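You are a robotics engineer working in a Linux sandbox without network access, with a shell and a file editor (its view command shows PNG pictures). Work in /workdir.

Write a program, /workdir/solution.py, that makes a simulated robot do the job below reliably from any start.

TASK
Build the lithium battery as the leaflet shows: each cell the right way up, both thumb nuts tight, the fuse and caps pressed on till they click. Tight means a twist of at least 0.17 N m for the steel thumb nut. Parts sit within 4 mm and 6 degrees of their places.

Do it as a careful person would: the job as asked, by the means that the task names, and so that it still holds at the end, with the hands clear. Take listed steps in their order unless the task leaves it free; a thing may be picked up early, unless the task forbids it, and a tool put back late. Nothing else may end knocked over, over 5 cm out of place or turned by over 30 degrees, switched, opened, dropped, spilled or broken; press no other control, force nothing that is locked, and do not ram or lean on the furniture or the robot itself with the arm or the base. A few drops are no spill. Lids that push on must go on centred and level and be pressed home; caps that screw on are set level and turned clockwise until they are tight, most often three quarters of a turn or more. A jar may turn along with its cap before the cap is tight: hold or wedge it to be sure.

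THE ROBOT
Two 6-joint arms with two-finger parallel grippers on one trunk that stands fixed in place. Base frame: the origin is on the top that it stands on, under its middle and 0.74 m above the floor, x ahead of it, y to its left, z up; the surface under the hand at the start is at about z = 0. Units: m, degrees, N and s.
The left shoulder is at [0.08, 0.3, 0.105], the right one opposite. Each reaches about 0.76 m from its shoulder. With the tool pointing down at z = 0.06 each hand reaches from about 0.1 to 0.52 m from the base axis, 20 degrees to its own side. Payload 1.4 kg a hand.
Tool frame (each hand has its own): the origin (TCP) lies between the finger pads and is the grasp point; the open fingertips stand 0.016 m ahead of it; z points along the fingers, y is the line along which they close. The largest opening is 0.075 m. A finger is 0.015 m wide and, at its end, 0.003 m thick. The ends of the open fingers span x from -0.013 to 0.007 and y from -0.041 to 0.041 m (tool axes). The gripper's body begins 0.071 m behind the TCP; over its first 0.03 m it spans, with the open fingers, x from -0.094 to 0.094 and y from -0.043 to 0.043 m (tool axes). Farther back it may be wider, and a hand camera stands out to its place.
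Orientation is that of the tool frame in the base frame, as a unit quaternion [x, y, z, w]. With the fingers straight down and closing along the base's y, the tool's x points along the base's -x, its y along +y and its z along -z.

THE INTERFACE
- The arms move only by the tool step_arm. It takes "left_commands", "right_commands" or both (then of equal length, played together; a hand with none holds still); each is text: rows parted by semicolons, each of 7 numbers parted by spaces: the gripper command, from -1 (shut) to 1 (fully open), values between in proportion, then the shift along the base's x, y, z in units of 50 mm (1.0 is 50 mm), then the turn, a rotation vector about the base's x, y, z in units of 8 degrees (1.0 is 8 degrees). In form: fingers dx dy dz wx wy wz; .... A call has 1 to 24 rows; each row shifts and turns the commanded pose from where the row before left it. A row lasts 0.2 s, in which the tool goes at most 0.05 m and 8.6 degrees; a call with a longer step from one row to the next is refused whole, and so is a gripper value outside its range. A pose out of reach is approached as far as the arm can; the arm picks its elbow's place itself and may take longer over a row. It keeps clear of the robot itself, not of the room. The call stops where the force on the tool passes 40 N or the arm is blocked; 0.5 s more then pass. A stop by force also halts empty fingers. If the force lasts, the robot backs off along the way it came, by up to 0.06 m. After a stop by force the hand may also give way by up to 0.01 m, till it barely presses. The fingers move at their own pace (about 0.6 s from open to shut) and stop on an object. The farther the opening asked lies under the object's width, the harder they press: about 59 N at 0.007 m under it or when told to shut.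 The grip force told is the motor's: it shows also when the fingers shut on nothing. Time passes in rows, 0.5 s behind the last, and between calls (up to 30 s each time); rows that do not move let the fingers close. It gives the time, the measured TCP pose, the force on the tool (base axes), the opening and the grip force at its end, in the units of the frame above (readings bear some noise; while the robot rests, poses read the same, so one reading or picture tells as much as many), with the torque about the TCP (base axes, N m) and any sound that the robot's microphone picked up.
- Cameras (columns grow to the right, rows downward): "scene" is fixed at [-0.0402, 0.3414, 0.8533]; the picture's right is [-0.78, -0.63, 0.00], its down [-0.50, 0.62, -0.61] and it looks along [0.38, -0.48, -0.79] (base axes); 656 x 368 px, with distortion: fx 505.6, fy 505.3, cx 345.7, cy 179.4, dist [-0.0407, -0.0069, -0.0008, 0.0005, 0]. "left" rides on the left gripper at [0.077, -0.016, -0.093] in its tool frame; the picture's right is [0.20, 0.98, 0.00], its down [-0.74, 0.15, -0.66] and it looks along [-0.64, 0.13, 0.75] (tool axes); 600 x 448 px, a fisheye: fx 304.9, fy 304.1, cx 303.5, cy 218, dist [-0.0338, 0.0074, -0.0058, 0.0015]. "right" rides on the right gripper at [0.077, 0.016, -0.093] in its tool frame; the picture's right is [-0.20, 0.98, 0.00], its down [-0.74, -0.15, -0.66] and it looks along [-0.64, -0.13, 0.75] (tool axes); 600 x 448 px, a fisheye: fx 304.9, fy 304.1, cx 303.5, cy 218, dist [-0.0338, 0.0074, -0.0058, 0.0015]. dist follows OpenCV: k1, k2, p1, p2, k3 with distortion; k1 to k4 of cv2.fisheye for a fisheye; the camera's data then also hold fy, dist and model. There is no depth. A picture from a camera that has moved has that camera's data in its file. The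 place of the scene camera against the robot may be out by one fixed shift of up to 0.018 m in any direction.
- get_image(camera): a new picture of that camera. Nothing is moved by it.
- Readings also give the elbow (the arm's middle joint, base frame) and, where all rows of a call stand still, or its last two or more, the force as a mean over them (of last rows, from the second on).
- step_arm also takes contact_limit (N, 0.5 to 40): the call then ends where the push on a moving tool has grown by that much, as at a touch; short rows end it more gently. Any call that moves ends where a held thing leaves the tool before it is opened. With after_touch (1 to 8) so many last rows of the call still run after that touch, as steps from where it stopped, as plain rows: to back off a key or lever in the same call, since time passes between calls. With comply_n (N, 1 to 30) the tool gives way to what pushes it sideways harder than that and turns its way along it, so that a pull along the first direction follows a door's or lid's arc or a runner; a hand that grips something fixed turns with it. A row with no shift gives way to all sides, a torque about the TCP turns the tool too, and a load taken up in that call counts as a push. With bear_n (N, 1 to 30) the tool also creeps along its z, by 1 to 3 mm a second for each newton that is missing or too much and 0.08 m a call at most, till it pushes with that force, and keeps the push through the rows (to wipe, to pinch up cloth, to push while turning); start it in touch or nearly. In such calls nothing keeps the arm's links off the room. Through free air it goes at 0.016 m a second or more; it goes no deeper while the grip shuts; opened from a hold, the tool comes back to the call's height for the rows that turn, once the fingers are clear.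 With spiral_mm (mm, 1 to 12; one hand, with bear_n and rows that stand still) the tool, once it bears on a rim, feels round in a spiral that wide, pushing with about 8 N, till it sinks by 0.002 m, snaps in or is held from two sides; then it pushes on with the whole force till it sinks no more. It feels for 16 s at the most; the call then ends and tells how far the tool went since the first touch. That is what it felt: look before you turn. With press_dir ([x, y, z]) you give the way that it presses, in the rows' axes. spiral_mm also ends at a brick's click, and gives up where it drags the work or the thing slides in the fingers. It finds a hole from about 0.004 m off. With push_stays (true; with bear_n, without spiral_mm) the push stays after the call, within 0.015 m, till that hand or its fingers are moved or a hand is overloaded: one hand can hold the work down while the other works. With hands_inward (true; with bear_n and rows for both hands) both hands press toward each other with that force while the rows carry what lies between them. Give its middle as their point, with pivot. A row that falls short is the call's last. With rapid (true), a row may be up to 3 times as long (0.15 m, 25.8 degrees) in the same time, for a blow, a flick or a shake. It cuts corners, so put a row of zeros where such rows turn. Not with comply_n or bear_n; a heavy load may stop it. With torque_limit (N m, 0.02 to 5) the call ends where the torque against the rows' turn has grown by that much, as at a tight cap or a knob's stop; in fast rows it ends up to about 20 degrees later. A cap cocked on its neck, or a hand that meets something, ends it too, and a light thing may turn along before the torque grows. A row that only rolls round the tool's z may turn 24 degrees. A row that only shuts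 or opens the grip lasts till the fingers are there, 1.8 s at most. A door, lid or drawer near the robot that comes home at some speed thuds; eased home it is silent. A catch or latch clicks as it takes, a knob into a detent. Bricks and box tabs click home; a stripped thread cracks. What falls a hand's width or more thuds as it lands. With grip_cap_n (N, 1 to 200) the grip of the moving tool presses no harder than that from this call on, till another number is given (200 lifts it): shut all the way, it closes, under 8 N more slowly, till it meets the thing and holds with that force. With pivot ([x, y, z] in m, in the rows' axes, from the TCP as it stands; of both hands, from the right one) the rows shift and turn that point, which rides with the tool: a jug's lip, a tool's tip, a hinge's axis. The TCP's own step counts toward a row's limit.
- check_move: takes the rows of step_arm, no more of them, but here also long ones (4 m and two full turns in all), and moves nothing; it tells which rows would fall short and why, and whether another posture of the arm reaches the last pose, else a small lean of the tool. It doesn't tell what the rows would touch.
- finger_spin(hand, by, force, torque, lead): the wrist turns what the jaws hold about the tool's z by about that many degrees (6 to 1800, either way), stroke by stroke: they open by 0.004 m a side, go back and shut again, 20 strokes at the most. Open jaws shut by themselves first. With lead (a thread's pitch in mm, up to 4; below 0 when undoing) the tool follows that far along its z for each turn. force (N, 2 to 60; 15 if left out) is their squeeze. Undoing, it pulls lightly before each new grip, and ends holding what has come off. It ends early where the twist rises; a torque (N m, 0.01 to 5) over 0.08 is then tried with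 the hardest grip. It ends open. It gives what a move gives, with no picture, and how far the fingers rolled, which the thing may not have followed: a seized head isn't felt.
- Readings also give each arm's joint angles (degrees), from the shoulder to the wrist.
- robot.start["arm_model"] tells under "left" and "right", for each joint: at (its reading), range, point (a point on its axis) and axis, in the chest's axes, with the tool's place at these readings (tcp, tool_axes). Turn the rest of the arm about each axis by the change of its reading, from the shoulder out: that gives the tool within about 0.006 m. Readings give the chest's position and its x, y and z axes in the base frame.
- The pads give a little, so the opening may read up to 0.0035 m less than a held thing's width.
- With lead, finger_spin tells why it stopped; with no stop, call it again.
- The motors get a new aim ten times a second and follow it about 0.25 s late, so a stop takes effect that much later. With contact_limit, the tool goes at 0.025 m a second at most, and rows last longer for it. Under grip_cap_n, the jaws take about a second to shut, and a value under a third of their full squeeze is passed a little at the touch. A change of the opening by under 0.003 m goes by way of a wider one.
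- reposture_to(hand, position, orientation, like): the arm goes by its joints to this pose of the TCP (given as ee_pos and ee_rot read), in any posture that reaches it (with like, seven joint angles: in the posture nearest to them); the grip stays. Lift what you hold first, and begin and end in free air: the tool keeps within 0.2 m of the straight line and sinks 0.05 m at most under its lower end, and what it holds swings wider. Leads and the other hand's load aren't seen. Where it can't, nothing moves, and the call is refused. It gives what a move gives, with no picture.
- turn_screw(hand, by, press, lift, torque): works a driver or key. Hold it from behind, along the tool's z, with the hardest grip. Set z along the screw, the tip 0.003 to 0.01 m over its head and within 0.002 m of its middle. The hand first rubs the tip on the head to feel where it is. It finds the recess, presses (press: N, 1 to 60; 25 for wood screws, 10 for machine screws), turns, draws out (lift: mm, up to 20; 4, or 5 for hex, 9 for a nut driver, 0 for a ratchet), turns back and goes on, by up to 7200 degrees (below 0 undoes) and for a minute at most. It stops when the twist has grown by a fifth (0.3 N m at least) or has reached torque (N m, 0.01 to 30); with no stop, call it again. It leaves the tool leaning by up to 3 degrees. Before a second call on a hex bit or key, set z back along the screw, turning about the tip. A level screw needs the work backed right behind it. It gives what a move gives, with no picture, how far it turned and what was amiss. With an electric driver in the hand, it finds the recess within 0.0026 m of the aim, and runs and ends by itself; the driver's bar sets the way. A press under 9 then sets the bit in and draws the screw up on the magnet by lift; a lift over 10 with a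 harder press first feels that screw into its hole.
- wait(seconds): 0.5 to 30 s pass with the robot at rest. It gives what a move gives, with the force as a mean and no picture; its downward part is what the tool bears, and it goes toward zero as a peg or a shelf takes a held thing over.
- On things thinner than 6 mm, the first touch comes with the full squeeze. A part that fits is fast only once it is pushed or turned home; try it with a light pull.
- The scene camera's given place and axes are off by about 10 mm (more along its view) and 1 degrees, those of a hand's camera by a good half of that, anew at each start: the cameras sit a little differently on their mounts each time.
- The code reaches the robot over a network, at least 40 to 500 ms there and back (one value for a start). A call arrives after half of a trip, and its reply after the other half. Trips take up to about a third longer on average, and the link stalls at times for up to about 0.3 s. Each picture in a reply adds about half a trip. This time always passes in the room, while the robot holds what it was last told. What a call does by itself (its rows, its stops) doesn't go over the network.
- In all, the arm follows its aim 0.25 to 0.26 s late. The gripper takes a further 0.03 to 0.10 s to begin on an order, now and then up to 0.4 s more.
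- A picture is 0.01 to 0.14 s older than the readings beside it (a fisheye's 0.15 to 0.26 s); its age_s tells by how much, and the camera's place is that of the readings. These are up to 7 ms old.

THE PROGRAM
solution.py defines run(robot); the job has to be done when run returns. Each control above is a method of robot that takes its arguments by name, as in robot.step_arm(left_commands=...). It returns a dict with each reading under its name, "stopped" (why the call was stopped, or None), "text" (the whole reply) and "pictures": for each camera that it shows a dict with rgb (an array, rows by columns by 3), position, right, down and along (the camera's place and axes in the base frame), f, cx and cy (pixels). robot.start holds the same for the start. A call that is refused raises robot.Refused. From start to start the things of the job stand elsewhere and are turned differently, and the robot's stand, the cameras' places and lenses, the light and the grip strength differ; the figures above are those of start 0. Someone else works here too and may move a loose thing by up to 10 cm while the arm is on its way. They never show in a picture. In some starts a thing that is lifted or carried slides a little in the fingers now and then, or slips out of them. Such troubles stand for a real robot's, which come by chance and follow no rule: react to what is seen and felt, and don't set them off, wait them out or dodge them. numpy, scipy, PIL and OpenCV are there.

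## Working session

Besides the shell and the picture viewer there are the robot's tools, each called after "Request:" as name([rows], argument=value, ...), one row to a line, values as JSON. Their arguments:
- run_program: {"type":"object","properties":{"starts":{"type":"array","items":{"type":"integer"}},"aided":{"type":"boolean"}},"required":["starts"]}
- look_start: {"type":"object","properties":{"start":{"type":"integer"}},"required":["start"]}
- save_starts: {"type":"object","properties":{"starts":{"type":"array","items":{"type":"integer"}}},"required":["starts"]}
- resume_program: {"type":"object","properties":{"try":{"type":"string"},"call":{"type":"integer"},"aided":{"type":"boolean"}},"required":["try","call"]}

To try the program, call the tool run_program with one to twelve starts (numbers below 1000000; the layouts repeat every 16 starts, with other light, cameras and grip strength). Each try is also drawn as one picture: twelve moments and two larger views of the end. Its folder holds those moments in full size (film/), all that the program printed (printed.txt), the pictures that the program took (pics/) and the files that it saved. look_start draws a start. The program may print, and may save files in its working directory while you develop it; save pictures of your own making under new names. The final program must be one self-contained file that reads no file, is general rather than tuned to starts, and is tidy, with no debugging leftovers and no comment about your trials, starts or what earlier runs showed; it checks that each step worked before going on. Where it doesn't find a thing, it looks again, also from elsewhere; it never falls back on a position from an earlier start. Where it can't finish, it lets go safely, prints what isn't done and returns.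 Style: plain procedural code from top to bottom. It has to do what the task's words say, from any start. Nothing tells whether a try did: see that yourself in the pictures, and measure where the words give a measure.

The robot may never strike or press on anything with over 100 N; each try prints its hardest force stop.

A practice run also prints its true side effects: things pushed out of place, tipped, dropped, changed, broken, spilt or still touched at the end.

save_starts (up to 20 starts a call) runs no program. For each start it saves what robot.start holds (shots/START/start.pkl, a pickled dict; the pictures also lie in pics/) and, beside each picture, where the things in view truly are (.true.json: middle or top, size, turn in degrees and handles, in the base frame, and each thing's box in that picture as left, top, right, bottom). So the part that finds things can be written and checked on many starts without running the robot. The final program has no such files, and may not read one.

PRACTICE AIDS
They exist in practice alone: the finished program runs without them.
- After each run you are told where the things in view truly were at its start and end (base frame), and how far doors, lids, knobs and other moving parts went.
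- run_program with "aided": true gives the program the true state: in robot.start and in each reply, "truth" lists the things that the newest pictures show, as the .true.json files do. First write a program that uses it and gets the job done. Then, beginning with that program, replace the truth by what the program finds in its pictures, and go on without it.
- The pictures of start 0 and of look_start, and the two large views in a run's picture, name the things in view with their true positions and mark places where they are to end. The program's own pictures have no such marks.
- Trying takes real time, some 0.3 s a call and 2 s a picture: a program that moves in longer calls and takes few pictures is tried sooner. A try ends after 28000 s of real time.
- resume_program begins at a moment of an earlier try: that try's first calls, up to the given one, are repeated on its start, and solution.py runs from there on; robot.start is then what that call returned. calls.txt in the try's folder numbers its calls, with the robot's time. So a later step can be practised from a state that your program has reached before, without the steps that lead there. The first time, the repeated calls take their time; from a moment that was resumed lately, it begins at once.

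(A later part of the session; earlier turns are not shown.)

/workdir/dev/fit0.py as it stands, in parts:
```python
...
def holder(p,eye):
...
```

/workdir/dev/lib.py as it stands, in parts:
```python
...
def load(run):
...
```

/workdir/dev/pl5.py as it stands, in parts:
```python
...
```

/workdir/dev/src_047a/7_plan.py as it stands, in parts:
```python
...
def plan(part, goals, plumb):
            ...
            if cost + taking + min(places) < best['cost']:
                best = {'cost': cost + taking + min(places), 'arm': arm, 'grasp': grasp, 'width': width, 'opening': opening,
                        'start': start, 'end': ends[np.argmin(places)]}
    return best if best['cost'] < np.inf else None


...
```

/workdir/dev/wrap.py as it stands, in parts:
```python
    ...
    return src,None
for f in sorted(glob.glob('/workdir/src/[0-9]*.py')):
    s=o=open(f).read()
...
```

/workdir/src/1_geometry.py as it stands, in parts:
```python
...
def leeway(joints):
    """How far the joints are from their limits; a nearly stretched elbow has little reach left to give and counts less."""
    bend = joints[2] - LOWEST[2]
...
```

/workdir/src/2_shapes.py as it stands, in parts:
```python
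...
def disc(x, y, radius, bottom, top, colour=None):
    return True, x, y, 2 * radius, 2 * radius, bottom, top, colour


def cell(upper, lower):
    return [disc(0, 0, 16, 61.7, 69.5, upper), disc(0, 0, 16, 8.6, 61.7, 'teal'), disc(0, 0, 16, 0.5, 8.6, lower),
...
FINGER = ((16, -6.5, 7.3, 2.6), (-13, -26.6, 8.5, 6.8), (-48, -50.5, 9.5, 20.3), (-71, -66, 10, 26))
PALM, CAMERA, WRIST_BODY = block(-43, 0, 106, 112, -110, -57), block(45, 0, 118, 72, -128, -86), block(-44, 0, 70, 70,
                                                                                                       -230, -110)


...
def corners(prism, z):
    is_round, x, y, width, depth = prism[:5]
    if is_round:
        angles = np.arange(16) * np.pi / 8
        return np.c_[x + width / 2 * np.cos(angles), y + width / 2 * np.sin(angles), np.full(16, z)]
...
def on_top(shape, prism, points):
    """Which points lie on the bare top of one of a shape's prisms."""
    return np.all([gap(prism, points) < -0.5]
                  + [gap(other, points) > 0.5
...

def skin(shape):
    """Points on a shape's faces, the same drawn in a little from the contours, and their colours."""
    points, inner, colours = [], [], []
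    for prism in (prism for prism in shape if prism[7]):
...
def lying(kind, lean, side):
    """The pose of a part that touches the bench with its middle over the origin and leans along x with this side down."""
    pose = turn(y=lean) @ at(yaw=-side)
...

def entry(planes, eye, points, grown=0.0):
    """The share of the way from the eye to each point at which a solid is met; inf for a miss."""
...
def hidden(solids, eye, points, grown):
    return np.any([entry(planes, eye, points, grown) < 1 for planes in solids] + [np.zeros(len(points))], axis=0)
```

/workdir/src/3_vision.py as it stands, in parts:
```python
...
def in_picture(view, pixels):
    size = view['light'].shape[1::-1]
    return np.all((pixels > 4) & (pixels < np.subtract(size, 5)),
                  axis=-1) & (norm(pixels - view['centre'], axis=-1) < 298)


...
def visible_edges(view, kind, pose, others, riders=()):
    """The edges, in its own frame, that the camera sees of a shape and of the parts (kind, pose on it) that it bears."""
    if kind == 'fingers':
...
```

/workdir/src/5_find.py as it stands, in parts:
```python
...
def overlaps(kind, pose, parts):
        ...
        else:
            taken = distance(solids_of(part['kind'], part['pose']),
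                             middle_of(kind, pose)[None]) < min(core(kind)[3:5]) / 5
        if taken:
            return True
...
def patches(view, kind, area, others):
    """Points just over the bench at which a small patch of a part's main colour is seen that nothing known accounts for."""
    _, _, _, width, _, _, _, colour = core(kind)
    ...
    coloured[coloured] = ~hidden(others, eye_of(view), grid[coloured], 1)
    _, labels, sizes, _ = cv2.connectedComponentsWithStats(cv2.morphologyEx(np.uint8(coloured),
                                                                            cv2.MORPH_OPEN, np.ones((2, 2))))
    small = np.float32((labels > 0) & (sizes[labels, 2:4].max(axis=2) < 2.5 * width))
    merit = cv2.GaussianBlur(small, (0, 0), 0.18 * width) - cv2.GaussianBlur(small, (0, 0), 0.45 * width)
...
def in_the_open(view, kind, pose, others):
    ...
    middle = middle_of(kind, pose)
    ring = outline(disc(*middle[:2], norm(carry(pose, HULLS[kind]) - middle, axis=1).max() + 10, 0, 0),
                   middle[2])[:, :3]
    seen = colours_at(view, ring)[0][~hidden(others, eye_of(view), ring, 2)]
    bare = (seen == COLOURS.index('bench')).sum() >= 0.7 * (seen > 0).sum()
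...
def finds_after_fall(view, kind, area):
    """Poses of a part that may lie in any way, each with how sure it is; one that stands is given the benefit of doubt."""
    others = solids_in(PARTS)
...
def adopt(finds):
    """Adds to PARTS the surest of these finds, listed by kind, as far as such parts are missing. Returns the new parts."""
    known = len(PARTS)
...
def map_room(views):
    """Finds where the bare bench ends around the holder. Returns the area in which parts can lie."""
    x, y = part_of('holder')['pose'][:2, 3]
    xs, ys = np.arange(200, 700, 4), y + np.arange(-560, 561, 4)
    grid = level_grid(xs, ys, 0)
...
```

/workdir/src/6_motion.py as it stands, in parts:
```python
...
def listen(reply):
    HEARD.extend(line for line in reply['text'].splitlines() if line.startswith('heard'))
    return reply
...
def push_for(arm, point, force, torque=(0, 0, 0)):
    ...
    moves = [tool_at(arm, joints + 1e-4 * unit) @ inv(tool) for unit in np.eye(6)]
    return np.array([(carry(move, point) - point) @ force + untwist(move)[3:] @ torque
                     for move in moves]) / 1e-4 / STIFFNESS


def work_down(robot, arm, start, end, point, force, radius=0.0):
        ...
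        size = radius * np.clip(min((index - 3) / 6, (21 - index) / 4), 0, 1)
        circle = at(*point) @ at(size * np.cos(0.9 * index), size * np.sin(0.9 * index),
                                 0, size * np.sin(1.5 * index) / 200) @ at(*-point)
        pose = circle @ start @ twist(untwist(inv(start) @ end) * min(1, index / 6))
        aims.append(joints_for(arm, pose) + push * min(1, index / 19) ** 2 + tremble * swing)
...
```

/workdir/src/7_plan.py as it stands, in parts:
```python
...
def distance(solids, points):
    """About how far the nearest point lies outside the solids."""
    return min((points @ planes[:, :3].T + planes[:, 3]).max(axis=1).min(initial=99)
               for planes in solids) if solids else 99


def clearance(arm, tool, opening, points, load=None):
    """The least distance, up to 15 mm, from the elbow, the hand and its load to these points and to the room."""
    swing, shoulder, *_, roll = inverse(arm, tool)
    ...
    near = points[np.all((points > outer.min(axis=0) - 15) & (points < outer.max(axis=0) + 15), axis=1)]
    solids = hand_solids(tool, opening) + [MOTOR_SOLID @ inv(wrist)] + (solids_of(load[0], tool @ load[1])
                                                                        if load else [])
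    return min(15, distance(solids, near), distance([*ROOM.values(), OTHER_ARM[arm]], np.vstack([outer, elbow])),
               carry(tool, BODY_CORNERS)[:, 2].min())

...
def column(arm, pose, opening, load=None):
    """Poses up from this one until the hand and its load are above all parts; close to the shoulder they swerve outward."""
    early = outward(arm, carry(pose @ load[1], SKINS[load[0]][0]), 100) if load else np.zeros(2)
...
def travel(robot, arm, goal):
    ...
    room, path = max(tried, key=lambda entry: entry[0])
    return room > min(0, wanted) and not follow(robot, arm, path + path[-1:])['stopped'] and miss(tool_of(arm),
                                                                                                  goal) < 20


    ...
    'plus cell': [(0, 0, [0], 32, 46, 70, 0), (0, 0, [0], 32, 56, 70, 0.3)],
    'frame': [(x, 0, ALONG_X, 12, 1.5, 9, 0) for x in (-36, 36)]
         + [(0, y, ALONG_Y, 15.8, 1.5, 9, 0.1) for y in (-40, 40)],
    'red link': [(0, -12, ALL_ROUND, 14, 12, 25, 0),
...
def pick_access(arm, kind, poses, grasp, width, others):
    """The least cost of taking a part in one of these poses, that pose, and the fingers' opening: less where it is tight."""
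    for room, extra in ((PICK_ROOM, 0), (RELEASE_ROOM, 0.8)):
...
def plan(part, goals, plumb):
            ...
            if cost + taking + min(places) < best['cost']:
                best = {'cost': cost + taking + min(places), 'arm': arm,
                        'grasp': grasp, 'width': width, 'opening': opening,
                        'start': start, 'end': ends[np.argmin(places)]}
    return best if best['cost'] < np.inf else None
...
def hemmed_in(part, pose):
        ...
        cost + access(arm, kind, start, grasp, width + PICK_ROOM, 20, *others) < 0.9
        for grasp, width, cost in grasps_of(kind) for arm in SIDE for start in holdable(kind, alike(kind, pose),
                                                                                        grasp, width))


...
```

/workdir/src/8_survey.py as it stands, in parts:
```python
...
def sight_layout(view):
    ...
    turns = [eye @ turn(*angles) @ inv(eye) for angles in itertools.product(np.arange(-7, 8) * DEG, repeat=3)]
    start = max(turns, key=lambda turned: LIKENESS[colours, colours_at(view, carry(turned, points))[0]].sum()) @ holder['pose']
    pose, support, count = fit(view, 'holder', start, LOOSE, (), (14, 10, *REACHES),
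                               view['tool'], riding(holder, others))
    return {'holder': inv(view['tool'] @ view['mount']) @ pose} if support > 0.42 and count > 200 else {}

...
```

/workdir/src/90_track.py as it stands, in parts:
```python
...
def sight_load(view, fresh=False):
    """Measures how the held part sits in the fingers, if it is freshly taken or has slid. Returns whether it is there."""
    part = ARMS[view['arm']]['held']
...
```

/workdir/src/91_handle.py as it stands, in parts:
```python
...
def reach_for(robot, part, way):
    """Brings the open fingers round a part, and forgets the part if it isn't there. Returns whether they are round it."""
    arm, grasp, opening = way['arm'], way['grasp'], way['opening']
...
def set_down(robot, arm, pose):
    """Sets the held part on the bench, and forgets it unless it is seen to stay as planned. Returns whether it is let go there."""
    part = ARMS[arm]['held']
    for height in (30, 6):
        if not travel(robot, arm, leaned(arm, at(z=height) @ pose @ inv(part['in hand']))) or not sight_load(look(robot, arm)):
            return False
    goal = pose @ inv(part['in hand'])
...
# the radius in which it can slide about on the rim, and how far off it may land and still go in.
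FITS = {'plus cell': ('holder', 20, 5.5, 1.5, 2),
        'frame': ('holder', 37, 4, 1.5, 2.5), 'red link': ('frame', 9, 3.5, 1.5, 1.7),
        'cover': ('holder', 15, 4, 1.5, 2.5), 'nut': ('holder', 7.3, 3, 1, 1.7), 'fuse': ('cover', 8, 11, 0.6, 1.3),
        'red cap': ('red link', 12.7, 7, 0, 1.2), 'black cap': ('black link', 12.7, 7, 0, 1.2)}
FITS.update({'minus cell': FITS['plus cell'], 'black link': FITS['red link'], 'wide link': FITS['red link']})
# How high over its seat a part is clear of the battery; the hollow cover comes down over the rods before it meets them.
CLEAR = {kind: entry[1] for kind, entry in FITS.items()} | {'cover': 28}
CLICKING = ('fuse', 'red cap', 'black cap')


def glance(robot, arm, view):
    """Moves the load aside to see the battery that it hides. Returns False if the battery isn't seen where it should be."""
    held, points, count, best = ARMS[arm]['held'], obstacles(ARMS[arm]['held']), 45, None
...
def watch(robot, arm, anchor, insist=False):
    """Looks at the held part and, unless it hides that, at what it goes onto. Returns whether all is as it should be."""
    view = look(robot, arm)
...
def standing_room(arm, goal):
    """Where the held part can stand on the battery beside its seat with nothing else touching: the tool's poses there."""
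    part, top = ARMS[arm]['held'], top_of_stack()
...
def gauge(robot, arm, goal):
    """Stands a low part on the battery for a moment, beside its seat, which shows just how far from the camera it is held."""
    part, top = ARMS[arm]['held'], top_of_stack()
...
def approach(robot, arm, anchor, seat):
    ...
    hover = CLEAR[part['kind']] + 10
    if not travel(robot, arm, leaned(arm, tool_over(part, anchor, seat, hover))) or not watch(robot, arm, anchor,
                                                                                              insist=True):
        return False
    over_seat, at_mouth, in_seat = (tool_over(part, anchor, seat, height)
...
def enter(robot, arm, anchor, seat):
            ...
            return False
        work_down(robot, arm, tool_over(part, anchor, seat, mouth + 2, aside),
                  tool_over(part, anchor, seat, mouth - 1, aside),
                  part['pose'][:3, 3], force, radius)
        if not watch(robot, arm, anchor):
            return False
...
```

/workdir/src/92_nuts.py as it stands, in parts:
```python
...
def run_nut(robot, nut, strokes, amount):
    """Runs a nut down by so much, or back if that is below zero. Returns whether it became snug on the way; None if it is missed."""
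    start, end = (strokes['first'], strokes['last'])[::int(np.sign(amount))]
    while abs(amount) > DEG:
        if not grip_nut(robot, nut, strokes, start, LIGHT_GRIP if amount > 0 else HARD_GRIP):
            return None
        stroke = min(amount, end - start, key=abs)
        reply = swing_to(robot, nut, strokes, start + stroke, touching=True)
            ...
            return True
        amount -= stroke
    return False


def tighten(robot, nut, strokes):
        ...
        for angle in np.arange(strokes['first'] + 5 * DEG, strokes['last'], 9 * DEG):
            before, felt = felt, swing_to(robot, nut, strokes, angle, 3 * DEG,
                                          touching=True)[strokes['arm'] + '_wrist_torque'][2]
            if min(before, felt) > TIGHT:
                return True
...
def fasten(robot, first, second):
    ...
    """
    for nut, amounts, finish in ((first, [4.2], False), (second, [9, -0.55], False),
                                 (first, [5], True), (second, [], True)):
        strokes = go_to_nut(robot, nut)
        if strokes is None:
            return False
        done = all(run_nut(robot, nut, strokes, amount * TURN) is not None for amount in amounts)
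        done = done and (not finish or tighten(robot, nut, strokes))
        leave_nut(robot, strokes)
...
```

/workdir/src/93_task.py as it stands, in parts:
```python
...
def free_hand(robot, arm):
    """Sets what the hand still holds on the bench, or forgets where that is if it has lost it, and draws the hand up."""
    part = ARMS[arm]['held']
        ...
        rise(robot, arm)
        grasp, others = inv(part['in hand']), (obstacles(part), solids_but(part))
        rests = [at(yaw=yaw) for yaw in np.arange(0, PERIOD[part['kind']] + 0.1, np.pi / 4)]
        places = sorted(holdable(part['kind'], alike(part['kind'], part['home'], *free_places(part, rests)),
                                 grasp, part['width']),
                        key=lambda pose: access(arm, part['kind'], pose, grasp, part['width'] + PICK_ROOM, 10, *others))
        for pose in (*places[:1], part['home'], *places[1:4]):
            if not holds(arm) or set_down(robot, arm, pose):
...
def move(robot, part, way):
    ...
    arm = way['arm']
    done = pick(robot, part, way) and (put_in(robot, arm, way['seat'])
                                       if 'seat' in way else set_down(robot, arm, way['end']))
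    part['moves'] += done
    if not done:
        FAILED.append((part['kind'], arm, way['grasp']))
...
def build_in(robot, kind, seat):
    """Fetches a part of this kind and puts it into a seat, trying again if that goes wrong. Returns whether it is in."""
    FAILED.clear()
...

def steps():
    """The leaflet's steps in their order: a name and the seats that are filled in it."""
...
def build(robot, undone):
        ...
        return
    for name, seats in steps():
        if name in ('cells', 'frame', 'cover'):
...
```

```bash
cd /workdir; export OMP_NUM_THREADS=1; python3 - <<'E'
exec(open('dev/sub.py').read())
sub('src/1_geometry.py',('"""How far the joints are from their limits; a nearly stretched elbow has little reach left to give and counts less."""','"""How far the joints are from their limits; a nearly stretched elbow has little reach left and counts less."""'))
sub('src/2_shapes.py',
('''PALM, CAMERA, WRIST_BODY = block(-43, 0, 106, 112, -110, -57), block(45, 0, 118, 72, -128, -86), block(-44, 0, 70, 70,
                                                                                                       -230, -110)
''','''PALM, CAMERA = block(-43, 0, 106, 112, -110, -57), block(45, 0, 118, 72, -128, -86)
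WRIST_BODY = block(-44, 0, 70, 70, -230, -110)
'''),
('''    is_round, x, y, width, depth = prism[:5]
    if is_round:
        angles = np.linspace''','''    is_round, x, y, width = prism[:4]
    if is_round:
        angles = np.linspace'''),
('"""The pose of a part that touches the bench with its middle over the origin and leans along x with this side down."""','"""The pose of a part on the bench, with its middle over the origin, that leans along x with this side down."""'))
cut('src/2_shapes.py','    return np.all([gap(prism, points) < -0.5]','\n\ndef skin','''    covers = [other for other in shape if other is not prism and other[5] <= prism[6] <= other[6]
              and (not other[7] or other[6] > prism[6])]
    return np.all([gap(prism, points) < -0.5] + [gap(other, points) > 0.5 for other in covers], axis=0)
''')
sub('src/3_vision.py',
('''    return np.all((pixels > 4) & (pixels < np.subtract(size, 5)),
                  axis=-1) & (norm(pixels - view['centre'], axis=-1) < 298)
''','''    framed = np.all((pixels > 4) & (pixels < np.subtract(size, 5)), axis=-1)
    return framed & (norm(pixels - view['centre'], axis=-1) < 298)
'''),
('"""The edges, in its own frame, that the camera sees of a shape and of the parts (kind, pose on it) that it bears."""','"""The edges, in its own frame, that are seen of a shape and of the parts (kind, pose on it) that it bears."""'))
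sub('src/5_find.py',
('''            taken = distance(solids_of(part['kind'], part['pose']),
                             middle_of(kind, pose)[None]) < min(core(kind)[3:5]) / 5
''','''            taken = distance(solids_in([part]), middle_of(kind, pose)[None]) < min(core(kind)[3:5]) / 5
'''),
('''    _, labels, sizes, _ = cv2.connectedComponentsWithStats(cv2.morphologyEx(np.uint8(coloured),
                                                                            cv2.MORPH_OPEN, np.ones((2, 2))))
''','''    cleaned = cv2.morphologyEx(np.uint8(coloured), cv2.MORPH_OPEN, np.ones((2, 2)))
    _, labels, sizes, _ = cv2.connectedComponentsWithStats(cleaned)
'''),
('''    ring = outline(disc(*middle[:2], norm(carry(pose, HULLS[kind]) - middle, axis=1).max() + 10, 0, 0),
                   middle[2])[:, :3]
''','''    radius = norm(carry(pose, HULLS[kind]) - middle, axis=1).max() + 10
    ring = outline(disc(*middle[:2], radius, 0, 0), middle[2])[:, :3]
'''),
('"""Points just over the bench at which a small patch of a part\'s main colour is seen that nothing known accounts for."""','"""Points just over the bench that show a small patch of a part\'s main colour which nothing known accounts for."""'),
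('"""Poses of a part that may lie in any way, each with how sure it is; one that stands is given the benefit of doubt."""','"""Poses of a part that may lie in any way, each with how sure it is; in doubt it is taken to stand."""'),
('"""Adds to PARTS the surest of these finds, listed by kind, as far as such parts are missing. Returns the new parts."""','"""Adds to PARTS the surest of these finds, listed by kind, as far as such are missing. Returns the new parts."""'),
('''    x, y = part_of('holder')['pose'][:2, 3]
''','''    y = part_of('holder')['pose'][1, 3]
'''))
sub('src/6_motion.py',
('''    return np.array([(carry(move, point) - point) @ force + untwist(move)[3:] @ torque
                     for move in moves]) / 1e-4 / STIFFNESS
''','''    work = np.array([(carry(moved, point) - point) @ force + untwist(moved)[3:] @ torque for moved in moves])
    return work / 1e-4 / STIFFNESS
'''),
('''        circle = at(*point) @ at(size * np.cos(0.9 * index), size * np.sin(0.9 * index),
                                 0, size * np.sin(1.5 * index) / 200) @ at(*-point)
        pose = circle @ start''','''        circle = at(size * np.cos(0.9 * index), size * np.sin(0.9 * index), 0, size * np.sin(1.5 * index) / 200)
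        pose = at(*point) @ circle @ at(*-point) @ start'''),
("line for line in reply['text'].splitlines() if line.startswith('heard')","text for text in reply['text'].splitlines() if text.startswith('heard')"))
sub('src/7_plan.py',
('''    return min((points @ planes[:, :3].T + planes[:, 3]).max(axis=1).min(initial=99)
               for planes in solids) if solids else 99
''','''    return min([99] + [(points @ planes[:, :3].T + planes[:, 3]).max(axis=1).min(initial=99) for planes in solids])
'''),
('''    solids = hand_solids(tool, opening) + [MOTOR_SOLID @ inv(wrist)] + (solids_of(load[0], tool @ load[1])
                                                                        if load else [])
''','''    solids = hand_solids(tool, opening) + [MOTOR_SOLID @ inv(wrist)]
    if load:
        solids += solids_of(load[0], tool @ load[1])
'''),
('''    return room > min(0, wanted) and not follow(robot, arm, path + path[-1:])['stopped'] and miss(tool_of(arm),
                                                                                                  goal) < 20
''','''    if room <= min(0, wanted):
        return False
    return not follow(robot, arm, path + path[-1:])['stopped'] and miss(tool_of(arm), goal) < 20
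'''),
('''    'frame': [(x, 0, ALONG_X, 12, 1.5, 9, 0) for x in (-36, 36)]
         + [(0''','''    'frame': [(x, 0, ALONG_X, 12, 1.5, 9, 0) for x in (-36, 36)]
             + [(0'''),
('''                best = {'cost': cost + taking + min(places), 'arm': arm,
                        'grasp': grasp, 'width': width, 'opening': opening,
                        'start': start,''','''                best = {'cost': cost + taking + min(places), 'arm': arm, 'grasp': grasp, 'width': width,
                        'opening': opening, 'start': start,'''),
('''        for grasp, width, cost in grasps_of(kind) for arm in SIDE for start in holdable(kind, alike(kind, pose),
                                                                                        grasp, width))
''','''        for grasp, width, cost in grasps_of(kind) for arm in SIDE
        for start in holdable(kind, alike(kind, pose), grasp, width))
'''),
('"""Poses up from this one until the hand and its load are above all parts; close to the shoulder they swerve outward."""','"""Poses up from this one until hand and load are above all parts; close to the shoulder they swerve outward."""'),
('"""The least cost of taking a part in one of these poses, that pose, and the fingers\' opening: less where it is tight."""','"""The least cost of taking a part in one of these poses, that pose, and the opening: less where it is tight."""'),
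('"""The least distance, up to 15 mm, from the elbow, the hand and its load to these points and to the room."""','"""The least distance, up to 15 mm, from elbow, wrist, hand and load to these points and to the room."""'))
sub('src/8_survey.py',
('''    start = max(turns, key=lambda turned: LIKENESS[colours, colours_at(view, carry(turned, points))[0]].sum()) @ holder['pose']
    pose, support, count = fit(view, 'holder', start, LOOSE, (), (14, 10, *REACHES),
                               view['tool'], riding(holder, others))
''','''    best = max(turns, key=lambda turned: LIKENESS[colours, colours_at(view, carry(turned, points))[0]].sum())
    pose, support, count = fit(view, 'holder', best @ holder['pose'], LOOSE, (), (14, 10, *REACHES), view['tool'],
                               riding(holder, others))
'''))
sub('src/90_track.py',('"""Measures how the held part sits in the fingers, if it is freshly taken or has slid. Returns whether it is there."""','"""Measures how the held part sits in the fingers, if it is new there or has slid. Returns whether it is held."""'))
sub('src/91_handle.py',
('"""Brings the open fingers round a part, and forgets the part if it isn\'t there. Returns whether they are round it."""','"""Brings the open fingers round a part, or forgets it if it isn\'t there. Returns whether they are round it."""'),
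('"""Sets the held part on the bench, and forgets it unless it is seen to stay as planned. Returns whether it is let go there."""','"""Sets the held part on the bench, and forgets it unless it is seen to stay so. Returns whether it is let go."""'),
('''        if not travel(robot, arm, leaned(arm, at(z=height) @ pose @ inv(part['in hand']))) or not sight_load(look(robot, arm)):
''','''        above = leaned(arm, at(z=height) @ pose @ inv(part['in hand']))
        if not travel(robot, arm, above) or not sight_load(look(robot, arm)):
'''),
('"""Moves the load aside to see the battery that it hides. Returns False if the battery isn\'t seen where it should be."""','"""Moves the load aside to see the battery that it hides. Returns False if that isn\'t seen where it should be."""'),
('"""Looks at the held part and, unless it hides that, at what it goes onto. Returns whether all is as it should be."""','"""Looks at the held part and, unless it hides that, at what it goes onto. Returns whether all is well."""'),
('"""Where the held part can stand on the battery beside its seat with nothing else touching: the tool\'s poses there."""','"""The tool\'s poses in which the held part stands on the battery beside its seat, with nothing else touching."""'),
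('"""Stands a low part on the battery for a moment, beside its seat, which shows just how far from the camera it is held."""','"""Stands a low part on the battery beside its seat, which shows just how far from the camera it is held."""'),
('''    if not travel(robot, arm, leaned(arm, tool_over(part, anchor, seat, hover))) or not watch(robot, arm, anchor,
                                                                                              insist=True):
''','''    if (not travel(robot, arm, leaned(arm, tool_over(part, anchor, seat, hover)))
            or not watch(robot, arm, anchor, insist=True)):
'''),
('''        work_down(robot, arm, tool_over(part, anchor, seat, mouth + 2, aside),
                  tool_over(part, anchor, seat, mouth - 1, aside),
                  part['pose'][:3, 3], force, radius)
''','''        start, end = (tool_over(part, anchor, seat, height, aside) for height in (mouth + 2, mouth - 1))
        work_down(robot, arm, start, end, part['pose'][:3, 3], force, radius)
'''))
cut('src/91_handle.py',"FITS = {'plus cell'","FITS.update",'''FITS = {
    'plus cell': ('holder', 20, 5.5, 1.5, 2),
    'frame': ('holder', 37, 4, 1.5, 2.5),
    'red link': ('frame', 9, 3.5, 1.5, 1.7),
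    'cover': ('holder', 15, 4, 1.5, 2.5),
    'nut': ('holder', 7.3, 3, 1, 1.7),
    'fuse': ('cover', 8, 11, 0.6, 1.3),
    'red cap': ('red link', 12.7, 7, 0, 1.2),
    'black cap': ('black link', 12.7, 7, 0, 1.2),
}
''')
sub('src/92_nuts.py',
('''    """Runs a nut down by so much, or back if that is below zero. Returns whether it became snug on the way; None if it is missed."""''','''    """Runs a nut down by so much or until it is snug, or back if the amount is below zero.

    Returns whether the fingers had the nut in every stroke.
    """'''),
('''HARD_GRIP):
            return None
        stroke''','''HARD_GRIP):
            return False
        stroke'''),
('''            return True
        amount -= stroke
    return False
''','''            break
        amount -= stroke
    return True
'''),
('amount * TURN) is not None for','amount * TURN) for'),
('''            before, felt = felt, swing_to(robot, nut, strokes, angle, 3 * DEG,
                                          touching=True)[strokes['arm'] + '_wrist_torque'][2]
''','''            reply = swing_to(robot, nut, strokes, angle, 3 * DEG, touching=True)
            before, felt = felt, reply[strokes['arm'] + '_wrist_torque'][2]
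'''),
('''    for nut, amounts, finish in ((first, [4.2], False), (second, [9, -0.55], False),
                                 (first, [5], True), (second, [], True)):
''','''    visits = (first, [4.2], False), (second, [9, -0.55], False), (first, [5], True), (second, [], True)
    for nut, amounts, last in visits:
'''),('(not finish or','(not last or'))
sub('src/93_task.py',
('"""Sets what the hand still holds on the bench, or forgets where that is if it has lost it, and draws the hand up."""','"""Sets what the hand still holds on the bench, or forgets where that is if it is lost, and draws the hand up."""'),
('"""Fetches a part of this kind and puts it into a seat, trying again if that goes wrong. Returns whether it is in."""','"""Fetches a part of this kind and puts it into a seat, trying again if need be. Returns whether it is in."""'),
('''    done = pick(robot, part, way) and (put_in(robot, arm, way['seat'])
                                       if 'seat' in way else set_down(robot, arm, way['end']))
''','''    done = pick(robot, part, way)
    if done:
        done = put_in(robot, arm, way['seat']) if 'seat' in way else set_down(robot, arm, way['end'])
'''),
('''        places = sorted(holdable(part['kind'], alike(part['kind'], part['home'], *free_places(part, rests)),
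                                 grasp, part['width']),
                        key=lambda pose: access(arm, part['kind'], pose, grasp, part['width'] + PICK_ROOM, 10, *others))
''','''        places = sorted(holdable(kind, alike(kind, part['home'], *free_places(part, rests)), grasp, part['width']),
                        key=lambda pose: access(arm, kind, pose, grasp, part['width'] + PICK_ROOM, 10, *others))
'''),
('''        grasp, others = inv(part['in hand']), (obstacles(part), solids_but(part))
        rests = [at(yaw=yaw) for yaw in np.arange(0, PERIOD[part['kind']] + 0.1, np.pi / 4)]''','''        kind, grasp, others = part['kind'], inv(part['in hand']), (obstacles(part), solids_but(part))
        rests = [at(yaw=yaw) for yaw in np.arange(0, PERIOD[kind] + 0.1, np.pi / 4)]'''))
import re,glob
for f in glob.glob('src/[0-9]*.py'):
    s=open(f).read()
    s=s.replace('def entry(planes','def meeting(planes').replace('[entry(planes','[meeting(planes')
    s=s.replace('def steps():','def leaflet_steps():').replace('in steps():','in leaflet_steps():')
    s=re.sub(r'\bspot\((view|look\()',r'locate(\1',s)
    open(f,'w').write(s)
E
awk 'length>120 {print FILENAME":"FNR": "$0}' src/*.py; grep -n -E "\blocate\(|spot\(" src/*.py dev/full.py dev/hook.py dev/pl.py; grep -n -E "steps\(\)|entry\(" dev/*.py | head; cat v/pl.txt | cut -c1-200
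```

```text
src/90_track.py:170:def locate(view, part):
src/90_track.py:186:    gone = [part for part in near if in_view(view, part) and not locate(view, part)]
src/91_handle.py:33:            seen = locate(view, part) or (seen and not height)
src/91_handle.py:83:    if not upright(part['home']) or not locate(look(robot, arm), part):
dev/ga2.py:8:            seats=[A['pose']@s for n,S in steps() for kk,s in S if kk==k];g=min(seats,key=lambda s:apart(s,v['tool']));now=v['tool']@p['in hand'];g=like(g,now,PERIOD[k])
dev/pl5.py:5:    seat=next(s for n,S in steps() for k,s in S if k==kind);t=time.time();p,w=next_move(kind,seat);print(a,p and p['kind'],tag(w),'t%.0f'%(time.time()-t),part_of(kind)['pose'][2,3])
L1 (plus cell l1.2/0) st240 st142  t43
L0 (wide link r0.9/-8) (minus cell l1.2/0) (red link l1.0/-8) (black link l1.0/20) st135 st240  t75
L2 (fuse r0.8/0) (wide link r0.8/0) st232 st239  t40
L4 (minus cell l1.1/0) st240 st157  t42
```

```bash
cd /workdir; sed -i 's/in steps()/in leaflet_steps()/' dev/pl5.py dev/ga2.py; grep -n "steps" dev/pl.py dev/hook.py dev/sv.py; while [ ! -s v/pl.time ]; do sleep 5; done; cat v/pl.time; cut -c1-220 v/pl.txt
```

```text
real	6m2.773s
user	11m28.307s
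sys	0m3.393s
L1 (plus cell l1.2/0) st240 st142  t43
L0 (wide link r0.9/-8) (minus cell l1.2/0) (red link l1.0/-8) (black link l1.0/20) st135 st240  t75
L2 (fuse r0.8/0) (wide link r0.8/0) st232 st239  t40
L4 (minus cell l1.1/0) st240 st157  t42
L3 (plus cell l1.2/0) (frame r1.4/0) (red link l0.9/-16) (cover r1.1/-16) st195 st239  t66
L5 (fuse r0.8/0) (plus cell l1.1/0) st232 st255  t37
L7 (red link l0.9/10) st240 st239  t31
L6 (minus cell l1.2/0) (frame r1.5/0) (wide link l0.9/-8) (red link l0.9/-24) st225 st232  t70
L8 (fuse r0.8/0) (red link r0.9/20) st239 st232  t35
L9 (fuse r0.8/0) st232 st232  t22
L11 frame:r1.8/-24 st232 st232  t40
L10 (minus cell l1.1/10) (black link r0.9/10) st157 st239  t46
L12 (fuse r0.8/0) frame:r1.8/-8 st240 st240  t38
L13 (minus cell l1.2/0) (cover r1.0/-16) st239 st165  t43
L15 st239 st240  t25
L14 (minus cell l1.2/0) st239 st157  t51
```

```bash
cd /workdir; export OMP_NUM_THREADS=1; python3 dev/mk.py dev/full.py && python3 -c "
import solution as s,numpy as np
p=s.lying('fuse',np.pi/2,0);p=s.at(yaw=1)@p
print(sorted(np.array([0, -50, 50]) * s.DEG,key=lambda yaw: -abs(s.turn(z=yaw)[:2, 0] @ p[:2, 2]).round(1)))
print(s.next_aim([],2.5,np.array([3.,4.])), s.distance([],np.zeros((1,3))))
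"; python3 dev/t_lab.py | head -4 | cut -c1-90; rm -rf dev/src_047a; cp -r src dev/src_047; df -h /workdir | tail -1
```

```text
[np.float64(0.8726646259971648), np.float64(0.0), np.float64(-0.8726646259971648)]
[0. 0.] 99
405 old [ 0.69 -0.73  0.01] [([0.7, -0.7, 0.0], np.float64(0.88)), ([-0.0, -0.0, -1.0], np
407 old [ 0.71 -0.7   0.01] [([0.7, -0.7, 0.0], np.float64(0.84)), ([0.0, -0.0, -1.0], np.
928 old [0.95 0.3  0.  ] [([-1.0, -0.3, 0.0], np.float64(0.67)), ([0.0, -0.0, -1.0], np.fl
931 old [ 0.94  0.33 -0.  ] [([-0.9, -0.3, -0.0], np.float64(0.67)), ([0.0, -0.0, -1.0], n
/dev/vda        252G   14G   68G  17% /
```

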